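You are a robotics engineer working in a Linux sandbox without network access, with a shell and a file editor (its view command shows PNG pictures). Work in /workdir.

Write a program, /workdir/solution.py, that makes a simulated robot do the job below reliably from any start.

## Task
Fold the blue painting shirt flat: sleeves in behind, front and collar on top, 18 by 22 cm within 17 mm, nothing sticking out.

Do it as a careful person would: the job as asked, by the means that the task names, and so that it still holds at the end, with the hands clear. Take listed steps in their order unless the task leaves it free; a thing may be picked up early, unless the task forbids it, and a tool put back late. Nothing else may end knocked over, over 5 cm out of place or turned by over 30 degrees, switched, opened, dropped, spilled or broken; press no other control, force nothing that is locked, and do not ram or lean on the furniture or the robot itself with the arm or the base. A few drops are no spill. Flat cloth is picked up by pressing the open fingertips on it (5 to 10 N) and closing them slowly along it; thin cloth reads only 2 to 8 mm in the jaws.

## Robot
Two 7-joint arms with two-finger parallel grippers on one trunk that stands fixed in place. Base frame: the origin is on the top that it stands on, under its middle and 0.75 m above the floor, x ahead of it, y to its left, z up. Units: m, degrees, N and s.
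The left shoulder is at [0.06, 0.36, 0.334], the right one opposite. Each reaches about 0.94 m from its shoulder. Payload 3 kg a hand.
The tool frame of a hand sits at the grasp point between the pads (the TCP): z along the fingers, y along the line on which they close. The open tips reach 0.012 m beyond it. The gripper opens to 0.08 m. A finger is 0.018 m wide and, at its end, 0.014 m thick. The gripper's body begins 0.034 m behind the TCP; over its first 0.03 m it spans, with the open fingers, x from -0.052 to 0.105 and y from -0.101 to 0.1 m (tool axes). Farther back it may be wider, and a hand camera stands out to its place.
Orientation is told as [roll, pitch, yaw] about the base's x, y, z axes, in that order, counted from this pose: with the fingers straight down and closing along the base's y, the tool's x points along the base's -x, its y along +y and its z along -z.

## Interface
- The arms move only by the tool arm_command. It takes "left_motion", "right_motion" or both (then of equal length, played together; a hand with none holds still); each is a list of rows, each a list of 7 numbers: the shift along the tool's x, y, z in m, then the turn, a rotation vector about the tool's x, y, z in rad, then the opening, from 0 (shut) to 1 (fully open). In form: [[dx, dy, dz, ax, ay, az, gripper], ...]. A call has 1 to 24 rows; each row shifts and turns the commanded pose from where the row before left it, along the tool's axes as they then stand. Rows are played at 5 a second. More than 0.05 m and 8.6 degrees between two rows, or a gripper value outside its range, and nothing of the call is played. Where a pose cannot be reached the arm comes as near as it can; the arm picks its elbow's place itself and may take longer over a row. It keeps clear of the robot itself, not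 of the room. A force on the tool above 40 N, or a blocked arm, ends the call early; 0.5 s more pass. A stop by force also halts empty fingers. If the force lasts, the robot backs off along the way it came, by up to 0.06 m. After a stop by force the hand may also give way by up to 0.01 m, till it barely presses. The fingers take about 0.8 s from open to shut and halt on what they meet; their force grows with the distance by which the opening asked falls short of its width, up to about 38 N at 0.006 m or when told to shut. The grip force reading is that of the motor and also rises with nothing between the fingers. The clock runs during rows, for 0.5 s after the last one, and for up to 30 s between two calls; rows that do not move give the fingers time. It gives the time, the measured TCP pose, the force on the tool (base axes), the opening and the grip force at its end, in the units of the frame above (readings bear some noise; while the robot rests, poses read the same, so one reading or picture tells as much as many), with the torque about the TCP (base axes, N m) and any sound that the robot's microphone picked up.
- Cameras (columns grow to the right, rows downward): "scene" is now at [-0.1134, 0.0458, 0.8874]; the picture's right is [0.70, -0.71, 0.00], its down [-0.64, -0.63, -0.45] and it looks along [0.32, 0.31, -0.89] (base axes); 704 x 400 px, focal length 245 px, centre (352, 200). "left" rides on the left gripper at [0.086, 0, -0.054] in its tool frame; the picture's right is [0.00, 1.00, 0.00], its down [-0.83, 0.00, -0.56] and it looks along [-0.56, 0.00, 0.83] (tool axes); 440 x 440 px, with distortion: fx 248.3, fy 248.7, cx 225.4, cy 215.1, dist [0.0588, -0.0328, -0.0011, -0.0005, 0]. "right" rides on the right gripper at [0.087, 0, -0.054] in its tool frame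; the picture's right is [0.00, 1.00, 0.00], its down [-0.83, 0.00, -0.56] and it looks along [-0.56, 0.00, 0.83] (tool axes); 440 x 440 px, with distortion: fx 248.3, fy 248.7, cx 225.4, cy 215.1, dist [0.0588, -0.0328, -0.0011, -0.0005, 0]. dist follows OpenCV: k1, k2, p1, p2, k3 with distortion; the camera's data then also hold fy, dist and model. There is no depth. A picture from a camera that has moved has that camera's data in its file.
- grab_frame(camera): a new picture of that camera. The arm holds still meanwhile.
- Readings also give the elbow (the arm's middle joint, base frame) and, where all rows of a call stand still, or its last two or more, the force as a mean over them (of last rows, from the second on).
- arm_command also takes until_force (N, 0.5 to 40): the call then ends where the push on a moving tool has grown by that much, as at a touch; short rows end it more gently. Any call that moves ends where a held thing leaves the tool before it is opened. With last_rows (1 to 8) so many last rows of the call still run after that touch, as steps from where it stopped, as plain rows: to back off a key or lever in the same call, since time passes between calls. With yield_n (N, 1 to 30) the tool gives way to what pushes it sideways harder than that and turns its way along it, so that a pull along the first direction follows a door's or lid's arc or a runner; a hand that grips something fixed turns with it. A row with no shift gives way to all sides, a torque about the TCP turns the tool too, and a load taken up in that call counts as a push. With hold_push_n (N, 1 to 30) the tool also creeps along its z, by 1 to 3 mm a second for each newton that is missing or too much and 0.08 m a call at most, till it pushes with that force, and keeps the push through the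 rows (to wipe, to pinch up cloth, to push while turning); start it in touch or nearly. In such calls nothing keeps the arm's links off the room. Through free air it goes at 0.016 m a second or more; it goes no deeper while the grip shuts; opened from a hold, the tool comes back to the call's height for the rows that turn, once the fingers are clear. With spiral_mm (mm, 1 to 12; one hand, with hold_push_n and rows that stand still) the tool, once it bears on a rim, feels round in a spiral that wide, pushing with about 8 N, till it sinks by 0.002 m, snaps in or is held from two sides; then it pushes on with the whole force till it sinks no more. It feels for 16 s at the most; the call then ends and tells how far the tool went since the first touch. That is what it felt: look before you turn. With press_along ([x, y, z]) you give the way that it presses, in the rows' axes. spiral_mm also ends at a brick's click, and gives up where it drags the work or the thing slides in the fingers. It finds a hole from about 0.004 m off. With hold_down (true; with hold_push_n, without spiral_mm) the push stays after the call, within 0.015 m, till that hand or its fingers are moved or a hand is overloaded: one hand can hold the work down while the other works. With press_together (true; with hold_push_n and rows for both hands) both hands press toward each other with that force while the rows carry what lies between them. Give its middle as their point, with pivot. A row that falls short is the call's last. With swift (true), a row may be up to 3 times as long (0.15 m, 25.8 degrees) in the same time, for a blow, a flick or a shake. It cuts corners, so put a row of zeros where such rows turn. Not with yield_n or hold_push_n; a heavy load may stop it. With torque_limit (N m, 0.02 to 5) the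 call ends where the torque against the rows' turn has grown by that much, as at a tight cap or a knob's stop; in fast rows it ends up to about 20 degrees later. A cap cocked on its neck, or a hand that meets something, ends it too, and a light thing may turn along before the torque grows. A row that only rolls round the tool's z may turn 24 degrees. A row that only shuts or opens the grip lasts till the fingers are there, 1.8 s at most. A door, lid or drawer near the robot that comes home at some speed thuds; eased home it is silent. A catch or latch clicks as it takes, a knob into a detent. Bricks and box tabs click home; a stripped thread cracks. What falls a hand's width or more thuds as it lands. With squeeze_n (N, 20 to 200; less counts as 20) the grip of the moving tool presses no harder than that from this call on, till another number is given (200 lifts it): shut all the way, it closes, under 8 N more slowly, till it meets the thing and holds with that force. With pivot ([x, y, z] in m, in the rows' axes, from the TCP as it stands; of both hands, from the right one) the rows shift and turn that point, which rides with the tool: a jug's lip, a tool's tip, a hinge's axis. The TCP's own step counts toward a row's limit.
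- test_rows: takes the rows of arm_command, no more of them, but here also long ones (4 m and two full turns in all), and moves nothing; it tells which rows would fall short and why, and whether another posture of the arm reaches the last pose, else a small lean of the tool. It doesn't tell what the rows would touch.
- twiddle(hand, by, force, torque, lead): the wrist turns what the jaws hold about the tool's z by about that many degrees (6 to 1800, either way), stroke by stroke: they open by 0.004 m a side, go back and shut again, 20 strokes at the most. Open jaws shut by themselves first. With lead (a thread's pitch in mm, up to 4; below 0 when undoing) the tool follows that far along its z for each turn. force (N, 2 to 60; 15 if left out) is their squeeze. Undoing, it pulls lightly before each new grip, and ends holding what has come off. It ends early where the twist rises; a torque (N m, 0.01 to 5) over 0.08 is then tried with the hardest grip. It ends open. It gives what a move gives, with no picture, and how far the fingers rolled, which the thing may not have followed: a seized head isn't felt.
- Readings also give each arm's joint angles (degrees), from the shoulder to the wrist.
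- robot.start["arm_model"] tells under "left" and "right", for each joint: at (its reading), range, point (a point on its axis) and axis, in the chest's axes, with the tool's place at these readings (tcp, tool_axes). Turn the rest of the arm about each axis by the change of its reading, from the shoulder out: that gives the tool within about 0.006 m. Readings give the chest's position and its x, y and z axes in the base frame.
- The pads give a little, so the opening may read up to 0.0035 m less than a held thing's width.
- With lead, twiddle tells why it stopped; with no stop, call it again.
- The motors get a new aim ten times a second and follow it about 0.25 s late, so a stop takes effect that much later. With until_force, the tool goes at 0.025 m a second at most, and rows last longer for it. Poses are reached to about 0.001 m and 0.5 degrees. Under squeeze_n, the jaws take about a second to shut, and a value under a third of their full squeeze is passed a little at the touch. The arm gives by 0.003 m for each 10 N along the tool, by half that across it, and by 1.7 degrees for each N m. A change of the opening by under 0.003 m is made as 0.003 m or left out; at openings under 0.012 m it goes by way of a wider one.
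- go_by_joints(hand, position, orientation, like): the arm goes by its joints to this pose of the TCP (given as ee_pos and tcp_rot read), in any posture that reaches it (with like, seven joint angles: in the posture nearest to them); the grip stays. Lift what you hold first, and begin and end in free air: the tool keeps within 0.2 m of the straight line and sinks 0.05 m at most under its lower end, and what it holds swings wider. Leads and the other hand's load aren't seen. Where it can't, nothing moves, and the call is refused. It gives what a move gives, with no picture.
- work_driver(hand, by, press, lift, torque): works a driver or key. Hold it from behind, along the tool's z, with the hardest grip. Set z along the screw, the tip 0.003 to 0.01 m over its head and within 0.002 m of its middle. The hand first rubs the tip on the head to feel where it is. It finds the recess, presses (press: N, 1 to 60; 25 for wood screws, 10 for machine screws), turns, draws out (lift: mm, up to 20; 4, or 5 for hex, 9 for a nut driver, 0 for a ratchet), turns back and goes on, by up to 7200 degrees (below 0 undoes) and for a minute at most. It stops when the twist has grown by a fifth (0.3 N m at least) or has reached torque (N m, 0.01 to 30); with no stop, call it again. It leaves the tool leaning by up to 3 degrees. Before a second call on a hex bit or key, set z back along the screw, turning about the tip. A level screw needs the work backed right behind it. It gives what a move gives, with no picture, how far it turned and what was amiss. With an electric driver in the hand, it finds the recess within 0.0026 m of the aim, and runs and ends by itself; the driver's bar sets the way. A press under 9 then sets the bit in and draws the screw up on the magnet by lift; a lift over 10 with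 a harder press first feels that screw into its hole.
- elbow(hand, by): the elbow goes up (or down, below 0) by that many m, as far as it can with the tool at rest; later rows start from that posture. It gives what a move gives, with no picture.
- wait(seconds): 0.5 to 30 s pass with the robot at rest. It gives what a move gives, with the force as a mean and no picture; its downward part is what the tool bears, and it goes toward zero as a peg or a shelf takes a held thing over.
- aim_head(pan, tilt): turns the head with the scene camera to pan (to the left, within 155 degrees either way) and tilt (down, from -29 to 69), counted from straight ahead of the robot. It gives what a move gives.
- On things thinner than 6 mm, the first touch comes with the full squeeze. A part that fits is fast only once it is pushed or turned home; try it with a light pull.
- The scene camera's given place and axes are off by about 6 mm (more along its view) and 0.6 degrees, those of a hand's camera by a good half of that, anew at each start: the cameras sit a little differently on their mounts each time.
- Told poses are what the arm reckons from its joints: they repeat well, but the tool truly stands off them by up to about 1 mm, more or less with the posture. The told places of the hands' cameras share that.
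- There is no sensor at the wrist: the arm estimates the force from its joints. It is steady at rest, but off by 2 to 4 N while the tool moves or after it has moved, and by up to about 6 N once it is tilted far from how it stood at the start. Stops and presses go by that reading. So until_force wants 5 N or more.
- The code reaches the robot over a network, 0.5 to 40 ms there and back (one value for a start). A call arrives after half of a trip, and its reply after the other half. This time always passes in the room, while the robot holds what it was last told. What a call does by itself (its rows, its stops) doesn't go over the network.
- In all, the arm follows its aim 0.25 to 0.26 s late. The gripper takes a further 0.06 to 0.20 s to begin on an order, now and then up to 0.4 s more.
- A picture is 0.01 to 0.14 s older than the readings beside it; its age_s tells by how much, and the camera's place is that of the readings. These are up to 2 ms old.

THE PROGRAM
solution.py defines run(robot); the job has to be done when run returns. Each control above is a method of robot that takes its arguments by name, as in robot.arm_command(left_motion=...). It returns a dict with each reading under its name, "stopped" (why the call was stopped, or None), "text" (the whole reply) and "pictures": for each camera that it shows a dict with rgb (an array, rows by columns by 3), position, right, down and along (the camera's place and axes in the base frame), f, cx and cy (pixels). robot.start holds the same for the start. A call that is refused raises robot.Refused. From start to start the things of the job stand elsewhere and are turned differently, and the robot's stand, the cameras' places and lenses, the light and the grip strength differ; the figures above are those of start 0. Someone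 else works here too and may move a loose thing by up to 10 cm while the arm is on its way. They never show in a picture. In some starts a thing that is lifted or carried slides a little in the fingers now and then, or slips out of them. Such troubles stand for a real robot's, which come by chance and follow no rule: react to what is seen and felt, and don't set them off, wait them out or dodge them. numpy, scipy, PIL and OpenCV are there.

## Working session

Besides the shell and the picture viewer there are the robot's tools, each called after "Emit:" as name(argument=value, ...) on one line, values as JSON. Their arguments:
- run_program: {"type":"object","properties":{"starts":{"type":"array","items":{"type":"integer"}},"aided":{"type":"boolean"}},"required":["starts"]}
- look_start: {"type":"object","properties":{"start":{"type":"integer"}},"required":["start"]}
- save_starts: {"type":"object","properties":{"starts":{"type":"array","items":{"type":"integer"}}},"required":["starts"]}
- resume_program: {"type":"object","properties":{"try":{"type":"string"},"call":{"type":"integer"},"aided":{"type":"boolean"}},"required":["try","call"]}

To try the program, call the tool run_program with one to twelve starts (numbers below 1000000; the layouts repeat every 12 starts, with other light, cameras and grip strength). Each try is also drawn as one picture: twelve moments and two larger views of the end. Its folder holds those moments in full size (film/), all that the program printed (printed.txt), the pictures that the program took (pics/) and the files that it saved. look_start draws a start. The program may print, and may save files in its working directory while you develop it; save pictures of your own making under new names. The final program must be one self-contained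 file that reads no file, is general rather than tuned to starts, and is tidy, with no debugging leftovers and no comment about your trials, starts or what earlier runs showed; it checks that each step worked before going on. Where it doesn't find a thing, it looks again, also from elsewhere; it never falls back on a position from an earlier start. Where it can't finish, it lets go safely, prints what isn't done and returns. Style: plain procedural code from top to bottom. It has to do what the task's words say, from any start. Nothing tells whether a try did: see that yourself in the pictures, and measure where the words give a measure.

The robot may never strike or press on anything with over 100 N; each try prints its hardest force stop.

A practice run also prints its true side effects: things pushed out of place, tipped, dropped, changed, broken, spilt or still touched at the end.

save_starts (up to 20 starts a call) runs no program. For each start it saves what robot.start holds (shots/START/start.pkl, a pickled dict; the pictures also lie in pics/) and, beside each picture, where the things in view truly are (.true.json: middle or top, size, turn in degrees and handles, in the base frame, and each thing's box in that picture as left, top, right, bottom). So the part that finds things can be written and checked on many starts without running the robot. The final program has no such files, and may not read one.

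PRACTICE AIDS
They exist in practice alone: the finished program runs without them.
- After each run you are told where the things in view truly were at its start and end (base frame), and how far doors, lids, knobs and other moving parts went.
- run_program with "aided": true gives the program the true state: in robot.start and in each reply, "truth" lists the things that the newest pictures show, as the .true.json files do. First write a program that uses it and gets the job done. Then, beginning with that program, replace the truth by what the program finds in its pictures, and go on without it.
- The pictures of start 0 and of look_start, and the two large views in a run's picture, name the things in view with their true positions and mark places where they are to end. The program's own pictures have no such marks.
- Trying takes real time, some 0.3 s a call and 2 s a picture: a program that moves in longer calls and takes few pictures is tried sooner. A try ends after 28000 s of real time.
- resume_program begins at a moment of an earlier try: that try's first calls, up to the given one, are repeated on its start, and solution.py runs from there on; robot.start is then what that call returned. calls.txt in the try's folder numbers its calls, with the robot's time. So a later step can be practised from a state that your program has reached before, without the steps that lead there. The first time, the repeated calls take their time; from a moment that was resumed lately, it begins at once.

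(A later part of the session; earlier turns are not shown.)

```bash
cd /workdir; python dev/tv.py 037 left -1: 4 0.0008 0.04,0.36,0.0,0.27; grep -n -E "^(HANG|MISS|ERROR|STAGE|SWING|Trying)" runs/037_start73/log.txt | cut -c1-200
```

```text
12
11:STAGE 0 -> 0 area 0.0303 None
35:HANG span 0.507 depth 0.358 area 0.118 mid 0.008 True True
50:MISS
71:STAGE 1 -> 0 area 0.0638 None
95:HANG span 0.507 depth 0.326 area 0.098 mid 0.009 True False
127:HANG span 0.508 depth 0.288 area 0.089 mid 0.028 False False
144:HANG span 0.485 depth 0.344 area 0.115 mid 0.018 True False
176:HANG span 0.481 depth 0.245 area 0.087 mid -0.041 False False
193:HANG span 0.507 depth 0.248 area 0.058 mid -0.061 False True
225:HANG span 0.507 depth 0.337 area 0.105 mid -0.004 True False
257:HANG span 0.507 depth 0.260 area 0.082 mid 0.030 False True
274:HANG span 0.465 depth 0.383 area 0.118 mid 0.005 True False
306:HANG span 0.508 depth 0.282 area 0.093 mid -0.013 False False
338:HANG span 0.507 depth 0.307 area 0.103 mid 0.018 False False
355:HANG span 0.506 depth 0.318 area 0.095 mid 0.010 True True
387:HANG span 0.508 depth 0.321 area 0.102 mid 0.020 True True
419:HANG span 0.507 depth 0.306 area 0.089 mid 0.012 False True
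435:ERROR RuntimeError('the shirt slipped out of the fingers') ['advance', 'lay_out_hem', 'hold_up', 'hold_up', 'carry', 'require']
436:Trying again: the shirt slipped out of the fingers
445:STAGE 1 -> 0 area 0.0395 None
469:HANG span 0.400 depth 0.330 area 0.104 mid 0.044 False False
501:HANG span 0.508 depth 0.325 area 0.101 mid 0.015 True True
533:HANG span 0.501 depth 0.225 area 0.079 mid -0.043 False True
550:HANG span 0.508 depth 0.262 area 0.059 mid -0.059 False True
582:HANG span 0.508 depth 0.314 area 0.090 mid 0.001 True False
598:MISS
609:MISS
620:MISS
653:HANG span 0.483 depth 0.226 area 0.078 mid -0.040 False True
670:HANG span 0.508 depth 0.233 area 0.057 mid -0.052 False True
686:MISS
697:MISS
709:SWING FAILED left [0.15, 0.19, 0.56, -20.0, -18.0, 0.0, 0.0] RuntimeError('a hand fell short of its aim') | l 0.172 0.180 0.540 -35 F[-2  0  0] w0.0 g28 J[38  9  8 80  7 79] e0.68 | r 0.162 0.460 
710:ERROR RuntimeError('a hand fell short of its aim') ['advance', 'lay_out_hem', 'trail_from_left_hand', 'swing', 'swing', 'require']
711:Trying again: a hand fell short of its aim
717:STAGE 1 -> 0 area 0.0329 {'origin': [0.035, 0.107], 'heading': -6.566, 'width': 0.162, 'length': 0.225}
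741:HANG span 0.486 depth 0.334 area 0.101 mid 0.010 False True
765:STAGE 1 -> 0 area 0.0887 None
795:HANG span 0.506 depth 0.333 area 0.104 mid -0.024 True False
827:HANG span 0.457 depth 0.374 area 0.117 mid 0.007 True False
856:MISS
867:MISS
880:ERROR RuntimeError('the shirt slipped out of the fingers') ['advance', 'lay_out_hem', 'hold_up', 'hold_up', 'carry', 'require']
881:Trying again: the shirt slipped out of the fingers
890:STAGE 1 -> 0 area 0.0439 None
914:HANG span 0.508 depth 0.263 area 0.083 mid -0.013 False False
946:HANG span 0.498 depth 0.338 area 0.111 mid -0.010 True False
978:HANG span 0.509 depth 0.336 area 0.104 mid 0.022 False False
996:HANG span 0.507 depth 0.319 area 0.102 mid 0.014 True False
1031:MISS
1045:HANG span 0.507 depth 0.250 area 0.080 mid -0.010 False False
1077:HANG span 0.508 depth 0.308 area 0.099 mid 0.026 False False
1094:HANG span 0.507 depth 0.290 area 0.097 mid 0.028 False False
1110:MISS
1121:MISS
1132:MISS
1159:HANG span 0.504 depth 0.266 area 0.090 mid -0.037 False False
1176:HANG span 0.507 depth 0.357 area 0.116 mid 0.008 True True
1201:STAGE 1 -> 1 area 0.1386 {'origin': [0.094, 0.052], 'heading': 3.465, 'width': 0.321, 'length': 0.429}
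1215:STAGE 2 -> 2 area 0.1087 {'origin': [0.085, 0.039], 'heading': -0.135, 'width': 0.246, 'length': 0.43}
1230:STAGE 3 -> 3 area 0.0763 {'origin': [0.08, 0.048], 'heading': -0.884, 'width': 0.18, 'length': 0.437}
1246:STAGE 4 -> 4 area 0.0323 None
```

View /workdir/pics/m1.png

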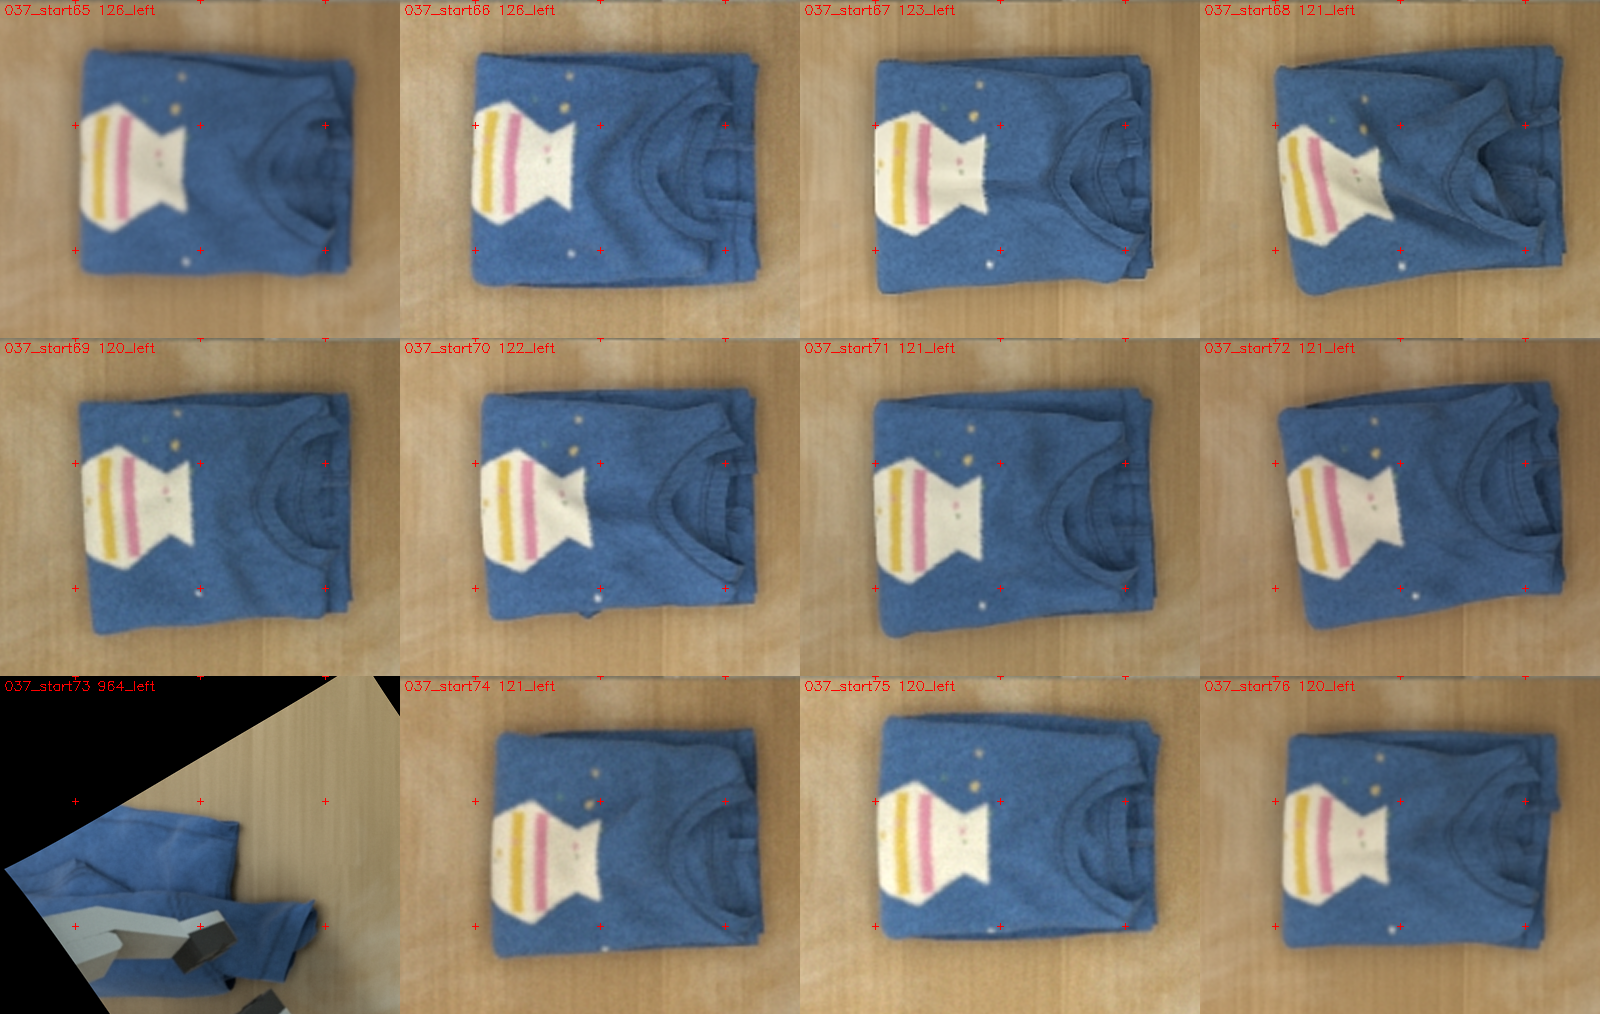

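```bash
cd /workdir; sed -n 30,128p runs/037_start73/log.txt | cut -c1-260; ls runs/037_start73/pics/*scene.png | sort -V | wc -l; cat dev/ms.py
```

```text
 59.9/335 n=11 hold_push_n | r 0.110 0.140 0.017 188 F[-2 -1  8] w2.8 g6 J[ 45  36 -19 124 -62  19] e0.28 
 63.4/357 n=15  | l 0.494 0.056 0.519 -45 F[ 1 -1 -1] w2.8 g6 J[ 41 -40  -8 127  -5  92] e0.95 | r 0.198 0.354 0.518 135 F[-1  1  1] w2.3 g4 J[ 38 -42  -8 129  -5  93] e0.31 
 65.9/368 n=5 until_force | l 0.529 0.022 0.520 -45 F[ 0 -2  1] w2.8 g5 J[ 39 -44 -11 130  -8  94] e0.98 | r 0.163 0.389 0.520 135 F[0 3 0] w2.3 g4 J[ 36 -46 -12 130  -8  95] e0.31 
 67.0/373 n=3  | l 0.524 0.026 0.520 -45 F[0 0 1] w2.8 g6 J[ 39 -44 -11 129  -8  94] e0.97 | r 0.166 0.385 0.520 135 F[-1  0  0] w2.3 g4 J[ 36 -45 -11 130  -8  95] e0.31 
      truth scene [[0.454, 0.096, 0.185], [0.249, 0.307, 0.188], [0.168, 0.384, 0.495], [0.525, 0.016, 0.502], [0.334, 0.188, 0.42]] [0.533 0.   ] 0.15 0.514
HANG span 0.507 depth 0.358 area 0.118 mid 0.008 True True
 70.2/391 n=13  | l 0.612 0.051 0.408 -0 F[ 2 -2 -1] w2.8 g5 J[ 24 -50   1 148  -6 101] e0.99 | r 0.106 0.050 0.409 180 F[-1 -1 -1] w1.6 g36 J[ 42  11 -11  95 -18  70] e0.28 
 73.5/411 n=14  | l 0.541 0.211 0.071 0 F[-2  1 -1] w2.8 g5 J[ 31  -1  28 170   9  21] e0.74 | r 0.134 0.211 0.070 180 F[0 0 1] w1.6 g36 J[ 38  19 -13 142 -19  17] e0.26 
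 75.2/420 n=4  | l 0.542 0.210 0.141 0 F[-1 -2 -1] w29.7 g0 J[ 35 -21  26 171  19  39] e0.85 | r 0.134 0.210 0.140 180 F[-1  0  0] w29.7 g0 J[ 37   7 -12 144 -18  27] e0.27 
 76.3/420 n=3  | r 0.221 0.210 0.150 180 F[0 1 1] w29.7 g0 J[ 39   3  -4 146   0  31] e0.29 
 79.0/422 swing | r 0.220 0.460 0.450 90 F[0 0 0] w29.7 g0 J[ 18 -65   2 150   2  94] e0.42 
 80.2/423 n=4  | l 0.440 0.210 0.150 0 F[-2 -1  0] w29.7 g0 J[ 28  -9  29 160   9  28] e0.78 
 82.3/424 swing | l 0.340 0.028 0.388 90 F[-2  0  0] w29.7 g0 J[ 31  -5 -12 117  29  84] e0.76 
      truth left [[0.514, 0.097, 0.002], [0.223, 0.107, 0.006], [0.111, 0.155, 0.002], [0.589, 0.2, 0.002], [0.348, 0.181, 0.006]] [0.093 0.418] 0.47 0.05
 84.8/426 swing | l 0.440 0.109 0.150 -6 F[0 0 0] w29.7 g0 J[ 27  -9  13 161   4  28] e0.78 
 87.6/428 swing | r 0.220 0.141 0.150 174 F[-1 -1 -1] w29.7 g0 J[ 30  13   6 132  -2  35] e0.27 
 88.9/430 n=4  | l 0.492 0.110 0.028 -6 F[-1  0  0] w29.7 g0 J[ 26  14   9 160 -18  19] e0.66 | r 0.163 0.140 0.028 175 F[-2  0  0] w29.7 g0 J[ 27  31   2 128  -4  21] e0.24 
 90.4/440 n=4 until_force | l 0.492 0.109 0.016 -6 F[-1  0  2] w29.7 g0 J[ 27  17   8 159 -20  17] e0.65 | r 0.165 0.141 0.017 175 F[0 0 2] w29.7 g0 J[ 27  32   2 128  -4  20] e0.23 
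 98.1/493 n=11 hold_push_n | l 0.492 0.109 0.016 -5 F[ 1 -1  4] w4.1 g9 J[ 27  17   8 159 -19  16] e0.65 | r 0.164 0.141 0.015 175 F[-3 -1  8] w0.0 g25 J[ 27  33   2 128  -4  20] e0.23 
105.9/534 n=4  | l 0.491 0.109 0.083 -5 F[0 1 0] w30.1 g0 J[ 22   2  16 162  -6  29] e0.72 | r 0.164 0.142 0.082 175 F[-1  1  0] w29.9 g0 J[ 26  23   4 130  -4  27] e0.24 
MISS
107.0/535 n=3  | r 0.220 0.143 0.150 175 F[-1  0  0] w29.9 g0 J[ 29  12   7 133  -2  35] e0.27 
109.9/537 swing | r 0.220 0.460 0.450 90 F[0 0 0] w29.9 g0 J[ 18 -65   2 150   2  94] e0.42 
111.7/538 n=3  | l 0.441 0.109 0.150 -5 F[ 0 -1 -1] w30.1 g0 J[ 24  -9  16 161   5  28] e0.78 
114.1/540 swing | l 0.339 0.029 0.387 90 F[-1  0  0] w30.1 g0 J[ 28  -5  -9 117  30  84] e0.76 
      truth left [[0.513, 0.1, 0.002], [0.223, 0.104, 0.006], [0.109, 0.155, 0.001], [0.589, 0.184, 0.003], [0.347, 0.177, 0.006]] [0.094 0.418] 0.47 0.048
116.6/542 swing | l 0.440 0.113 0.149 -6 F[0 1 2] w30.1 g0 J[ 30  -8  10 161   2  28] e0.78 
119.4/544 swing | r 0.220 0.145 0.150 174 F[-1  0  0] w29.9 g0 J[ 30  12   6 134  -2  35] e0.27 
120.9/546 n=4  | l 0.489 0.114 0.028 -6 F[ 0  1 -1] w30.1 g0 J[ 27  14  10 159 -16  19] e0.66 | r 0.162 0.146 0.028 174 F[-1 -1  1] w29.9 g0 J[ 27  30   2 129  -2  21] e0.23 
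122.3/553 n=4 until_force | l 0.488 0.113 0.016 -6 F[0 1 2] w30.1 g0 J[ 28  17   8 158 -18  18] e0.65 | r 0.162 0.144 0.016 174 F[-2  1  2] w29.9 g0 J[ 28  32   2 128  -3  20] e0.23 
130.6/608 n=11 hold_push_n | l 0.488 0.114 0.016 -6 F[-1 -2  5] w3.7 g11 J[ 28  17   7 158 -18  17] e0.65 | r 0.161 0.145 0.016 174 F[-2 -2  7] w2.1 g36 J[ 27  32   2 128  -3  20] e0.23 
135.5/640 n=22  | l 0.360 0.065 0.467 -90 F[0 0 0] w3.7 g11 J[ 45 -18  -8 118  -3  80] e0.84 | r 0.361 0.357 0.466 90 F[-1  0  0] w2.1 g37 J[ 18 -35  26 126  12 108] e0.39 
136.9/646 swing | l 0.360 0.067 0.470 -90 F[ 2  0 -1] w3.7 g11 J[ 22 -19  11 118   3  80] e0.83 
138.9/656 swing | r 0.360 0.353 0.470 90 F[-1 -2  0] w2.1 g35 J[ 62 -30  -7 126   1 106] e0.27 
143.0/684 n=18  | l 0.115 0.068 0.033 -90 F[ 1 -1  1] w3.7 g11 J[ 30  51  10  87 -11  43] e0.52 | r 0.115 0.358 0.032 90 F[-1 -1  0] w2.1 g36 J[ 39  17 -22 154  -2  24] e0.26 
144.8/694 n=4  | l 0.116 0.068 0.102 -90 F[1 2 0] w29.7 g0 J[ 29  44  12  90 -10  48] e0.54 | r 0.115 0.358 0.102 90 F[-1  0  1] w30.1 g0 J[ 41   2 -26 155 -11  36] e0.26 
146.4/696 n=5  | r 0.221 0.250 0.150 90 F[-2  0  1] w30.1 g0 J[ 49  -2 -15 153  -2  29] e0.29 
148.8/697 swing | r 0.220 0.460 0.450 90 F[-2  0  1] w30.1 g0 J[ 19 -64   2 150   2  94] e0.42 
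150.1/698 n=4  | l 0.220 0.069 0.150 -90 F[1 0 0] w29.7 g0 J[ 24  23  14 117  -8  41] e0.62 
154.3/700 swing | l 0.340 0.029 0.386 90 F[-2 -2 -1] w29.7 g0 J[ 33  -5 -14 117  29  84] e0.76 
      truth left [[0.108, 0.043, 0.002], [0.307, 0.174, 0.002], [0.124, 0.417, 0.021], [0.418, 0.099, 0.001], [0.261, 0.233, 0.038]] [0.312 0.139] 0.44 0.048
STAGE 1 -> 0 area 0.0638 None
159.8/705 swing | l 0.221 0.069 0.149 -140 F[-1  1  1] w29.7 g0 J[ 23  23  15 117  -9  41] e0.62 
161.0/706 n=3  | l 0.117 0.070 0.101 -140 F[ 0 -1  1] w23.7 g0 J[ 35  39   4 101 -22  29] e0.55 
      truth left [[0.108, 0.043, 0.002], [0.307, 0.174, 0.002], [0.124, 0.417, 0.021], [0.418, 0.099, 0.001], [0.261, 0.233, 0.038]] [0.312 0.139] 0.44 0.048
162.0/709 n=2  | l 0.114 0.050 0.034 -140 F[1 2 2] w23.7 g0 J[ 34  48   3  97 -24  24] e0.53 
163.7/720 n=5 until_force | l 0.113 0.053 0.016 -140 F[ 2 -1  5] w23.7 g0 J[ 35  50   2  96 -25  23] e0.52 
171.2/762 n=11 hold_push_n | l 0.112 0.052 0.016 -140 F[-2  1  7] w3.0 g6 J[ 35  50   2  95 -25  23] e0.52 
172.6/769 n=2  | r 0.162 0.460 0.450 90 F[0 0 0] w79.8 g0 J[ 16 -59  -4 148  -4  91] e0.41 
175.4/787 n=11  | l 0.201 0.148 0.448 -140 F[1 1 0] w3.0 g6 J[ 32   2  16 102 -12  65] e0.72 
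178.8/805 swing | l 0.151 0.190 0.560 -20 F[-2  1  1] w3.0 g5 J[42 10  6 77  5 75] e0.67 
182.9/827 n=18  | l 0.541 0.020 0.111 -20 F[ 0 -1  0] w3.0 g5 J[ 29  -8  -7 166 -20  34] e0.78 
184.0/833 n=3  | r 0.219 0.460 0.450 90 F[0 0 1] w79.8 g0 J[ 19 -64   2 150   2  94] e0.42 
187.4/851 swing | r 0.220 0.099 0.207 90 F[ 0 -1  0] w79.8 g0 J[43 32 -6 90 -1 92] e0.29 
      truth right [[0.553, 0.016, 0.096], [0.403, 0.11, 0.002], [0.09, 0.206, 0.013], [0.384, 0.136, 0.001], [0.225, 0.142, 0.004]] [0.496 0.01 ] 0.39 0.108
190.5/869 swing | r 0.220 0.203 0.151 183 F[ 0 -1  0] w79.8 g0 J[ 28   4   6 145  -1  31] e0.28 
192.0/876 n=5  | r 0.126 0.201 0.100 183 F[-1  0 -1] w23.7 g0 J[ 37  16 -10 139 -63  29] e0.27 
      truth right [[0.553, 0.016, 0.096], [0.403, 0.11, 0.002], [0.09, 0.206, 0.013], [0.384, 0.136, 0.001], [0.225, 0.142, 0.004]] [0.496 0.01 ] 0.39 0.108
193.2/883 n=3  | r 0.099 0.194 0.033 183 F[-1 -1 -1] w23.7 g0 J[ 36  28 -12 132 -71  23] e0.25 
194.8/892 n=5 until_force | r 0.099 0.195 0.017 183 F[0 0 2] w23.7 g0 J[ 36  31 -13 131 -73  22] e0.25 
203.1/948 n=11 hold_push_n | r 0.097 0.194 0.017 183 F[-2 -2  8] w3.7 g6 J[ 36  31 -13 131 -73  22] e0.25 
206.8/969 n=15  | l 0.495 0.057 0.521 -45 F[-1  0  0] w3.0 g5 J[ 41 -40  -8 127  -5  92] e0.95 | r 0.197 0.354 0.516 135 F[-1 -1  0] w3.2 g5 J[ 32 -41  -4 129  -3  92] e0.33 
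209.3/981 n=5 until_force | l 0.529 0.022 0.520 -45 F[0 0 0] w3.0 g6 J[ 39 -44 -11 130  -8  94] e0.98 | r 0.162 0.389 0.520 135 F[-1  2  0] w3.2 g5 J[ 31 -45  -8 130  -6  94] e0.33 
210.4/985 n=3  | l 0.524 0.025 0.519 -45 F[-2  1 -1] w3.0 g5 J[ 39 -44 -11 129  -7  94] e0.97 | r 0.166 0.385 0.520 135 F[-1  1  1] w3.2 g5 J[ 31 -44  -8 130  -5  94] e0.33 
      truth scene [[0.531, 0.018, 0.501], [0.357, 0.164, 0.288], [0.173, 0.388, 0.502], [0.447, 0.116, 0.21], [0.271, 0.294, 0.287]] [0.519 0.016] 0.19 0.518
HANG span 0.507 depth 0.326 area 0.098 mid 0.009 True False
213.6/1002 n=13  | l 0.613 0.049 0.377 0 F[ 1 -2  0] w3.0 g5 J[ 25 -50   0 152  -7  97] e0.99 | r 0.105 0.050 0.375 180 F[-1 -1  0] w3.0 g5 J[ 37  12  -6  99 -20  66] e0.28 
216.7/1019 n=13  | l 0.542 0.211 0.071 -0 F[0 0 0] w3.0 g6 J[ 34  -2  25 171   9  21] e0.74 | r 0.134 0.210 0.070 180 F[-1  0  0] w3.0 g5 J[ 32  18  -8 142 -24  18] e0.25 
218.4/1027 n=4  | l 0.543 0.211 0.141 -0 F[ 0  1 -1] w29.9 g0 J[ 38 -21  24 171  17  39] e0.85 | r 0.135 0.211 0.141 180 F[-1  0  0] w30.1 g0 J[ 30   7  -5 143 -20  28] e0.27 
219.5/1031 n=3  | r 0.220 0.210 0.150 180 F[-1 -1  1] w30.1 g0 J[ 32   3   2 146  -1  31] e0.28 
222.1/1033 swing | r 0.220 0.460 0.450 90 F[-1  0  0] w30.1 g0 J[ 18 -65   2 150   2  94] e0.42 
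223.4/1034 n=4  | l 0.440 0.211 0.150 -0 F[-1 -1 -1] w29.9 g0 J[ 31  -9  25 160   8  28] e0.78 
225.4/1036 swing | l 0.340 0.029 0.387 90 F[-3 -1  1] w29.9 g0 J[ 25  -5  -6 117  30  84] e0.76 
      truth left [[0.573, 0.227, 0.015], [0.398, 0.123, 0.007], [0.103, 0.192, 0.009], [0.491, 0.085, 0.001], [0.24, 0.158, 0.002]] [0.411 0.156] 0.38 0.051
227.8/1038 swing | l 0.220 0.229 0.149 123 F[-1  1  0] w29.9 g0 J[ 80  26 -28 116  18  42] e0.62 
228.9/1039 n=3  | l 0.120 0.230 0.100 123 F[ 0  0 -1] w23.9 g0 J[ 71  46 -24  90  22  49] e0.55 
      truth left [[0.573, 0.227, 0.015], [0.398, 0.123, 0.007], [0.103, 0.192, 0.009], [0.491, 0.085, 0.001], [0.24, 0.158, 0.002]] [0.411 0.156] 0.38 0.051
229.9/1042 n=2  | l 0.132 0.212 0.034 123 F[ 0 -1  0] w23.9 g0 J[ 69  50 -21  92  25  42] e0.53 
231.5/1050 n=5 until_force | l 0.132 0.212 0.018 123 F[-1  0  5] w23.9 g0 J[ 71  53 -24  92  29  42] e0.53 
239.6/1089 n=11 hold_push_n | l 0.133 0.213 0.018 123 F[-2  0  7] w3.7 g7 J[ 71  53 -24  92  29  41] e0.53 
241.0/1095 n=2  | r 0.162 0.460 0.450 90 F[-1  0  1] w79.8 g0 J[ 16 -59  -4 148  -4  91] e0.41 
243.9/1104 n=11  | l 0.201 0.192 0.446 123 F[0 2 0] w3.7 g6 J[ 98  15 -56  90  13  82] e0.68 
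247.8/1116 swing | l 0.150 0.189 0.560 -20 F[0 1 1] w3.2 g5 J[47 10  0 77  6 76] e0.67 
251.9/1130 n=18  | l 0.540 0.017 0.111 -20 F[-2  0  1] w3.0 g4 J[ 29  -8  -7 166 -20  34] e0.78 
253.0/1133 n=3  | r 0.220 0.461 0.449 90 F[-2  0  0] w79.8 g0 J[ 18 -65   2 150   2  94] e0.42 
256.4/1144 swing | r 0.220 0.099 0.206 90 F[ 0 -2  1] w79.8 g0 J[44 32 -7 90 -1 92] e0.29 
      truth right [[0.121, 0.125, 0.002], [0.306, 0.22, 0.025], [0.524, 0.045, 0.079], [0.237, 0.233, 0.001], [0.391, 0.071, 0.002]] [0.438 0.016] 0.33 0.109
259.6/1154 swing | r 0.220 0.129 0.150 191 F[0 0 0] w79.8 g0 J[ 29  14   7 130  -3  36] e0.27 
260.8/1157 n=3  | r 0.128 0.130 0.099 191 F[0 0 0] w23.9 g0 J[ 24  23   2 126  -2  31] e0.24 
      truth right [[0.121, 0.125, 0.002], [0.306, 0.22, 0.025], [0.524, 0.045, 0.079], [0.237, 0.233, 0.001], [0.391, 0.071, 0.002]] [0.438 0.016] 0.33 0.109
261.8/1161 n=2  | r 0.135 0.123 0.034 191 F[-1 -1  1] w23.9 g0 J[ 25  32   2 123  -3  25] e0.22 
263.6/1166 n=5 until_force | r 0.135 0.124 0.015 190 F[-2  0  1] w23.9 g0 J[ 24  35   3 123  -4  22] e0.22 
271.2/1187 n=11 hold_push_n | r 0.134 0.125 0.014 190 F[-2 -2  8] w3.5 g8 J[ 24  35   3 123  -4  22] e0.22 
275.5/1201 n=15  | l 0.493 0.056 0.520 -45 F[-1 -1 -1] w3.0 g5 J[ 41 -40  -8 127  -5  93] e0.95 | r 0.198 0.354 0.516 135 F[0 0 0] w3.2 g8 J[ 18 -42   5 129   3  92] e0.38 
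278.1/1208 n=5 until_force | l 0.529 0.022 0.520 -45 F[-2 -2 -1] w3.0 g4 J[ 39 -44 -11 130  -8  94] e0.98 | r 0.162 0.389 0.521 135 F[-1  2  0] w3.2 g7 J[ 17 -44   0 130   0  94] e0.38 
279.9/1212 n=3  | l 0.525 0.026 0.519 -45 F[ 0 -2 -2] w3.0 g5 J[ 39 -44 -11 129  -7  94] e0.97 | r 0.167 0.386 0.520 135 F[-1  1  0] w3.2 g8 J[ 17 -44   1 130   0  94] e0.38 
      truth scene [[0.154, 0.399, 0.507], [0.338, 0.231, 0.31], [0.521, 0.062, 0.496], [0.277, 0.27, 0.223], [0.444, 0.09, 0.317]] [0.524 0.034] 0.14 0.524
HANG span 0.508 depth 0.288 area 0.089 mid 0.028 False False
283.3/1221 n=14  | l 0.614 0.049 0.338 -0 F[ 1 -2  0] w3.0 g4 J[ 25 -50   0 158  -7  91] e0.99 | r 0.106 0.050 0.337 180 F[-2  1 -1] w3.2 g8 J[ 24  14   8 102 -24  62] e0.26 
35
"""ms.py cols scale file... -> pics/m0.png"""
import sys,os; sys.path.insert(0,'/workdir/dev')
from vis import *
cols,sc=int(sys.argv[1]),float(sys.argv[2]); ims=[]
for f in sys.argv[3:]:
    b=os.path.basename(f); im=cv2.imread(f)
    im=cv2.copyMakeBorder(im[:,132:572],0,40,0,0,0) if 'scene' in b else im[::-1,::-1].copy()
    im=cv2.resize(im,None,fx=sc,fy=sc,interpolation=cv2.INTER_AREA if sc<1 else cv2.INTER_CUBIC)
    cv2.putText(im,f.split('start')[-1].split('/')[0]+' '+b[:-4],(4,14),0,0.45,(0,0,255),1); ims.append(im)
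sheet(ims,cols,'/workdir/pics/m0.png')
```

```bash
cd /workdir; python dev/ms.py 7 0.4 $(ls runs/037_start73/pics/*scene.png | sort -V | tail -n +3)
```

```text
(no output)
```

```bash
cd /workdir; ls runs/037_start73/pics | sort -V | head -20 | tr '\n' ' '; python dev/ms.py 7 0.55 $(ls runs/037_start73/pics/*scene.png | sort -V | tail -n +3); cp pics/m0.png pics/m2.png;  python dev/ms.py 4 1 $(ls runs/037_start73/pics/*left.png | sort -V | sed -n 5,12p)
```

```text
000_left.json 000_left.png 000_right.json 000_right.png 000_scene.json 000_scene.png 003_scene.json 003_scene.png 005_left.json 005_left.png 009_left.json 009_left.png 013_left.json 013_left.png 026_right.json 026_right.png 030_right.json 030_right.png 039_scene.json 039_scene.png 
```

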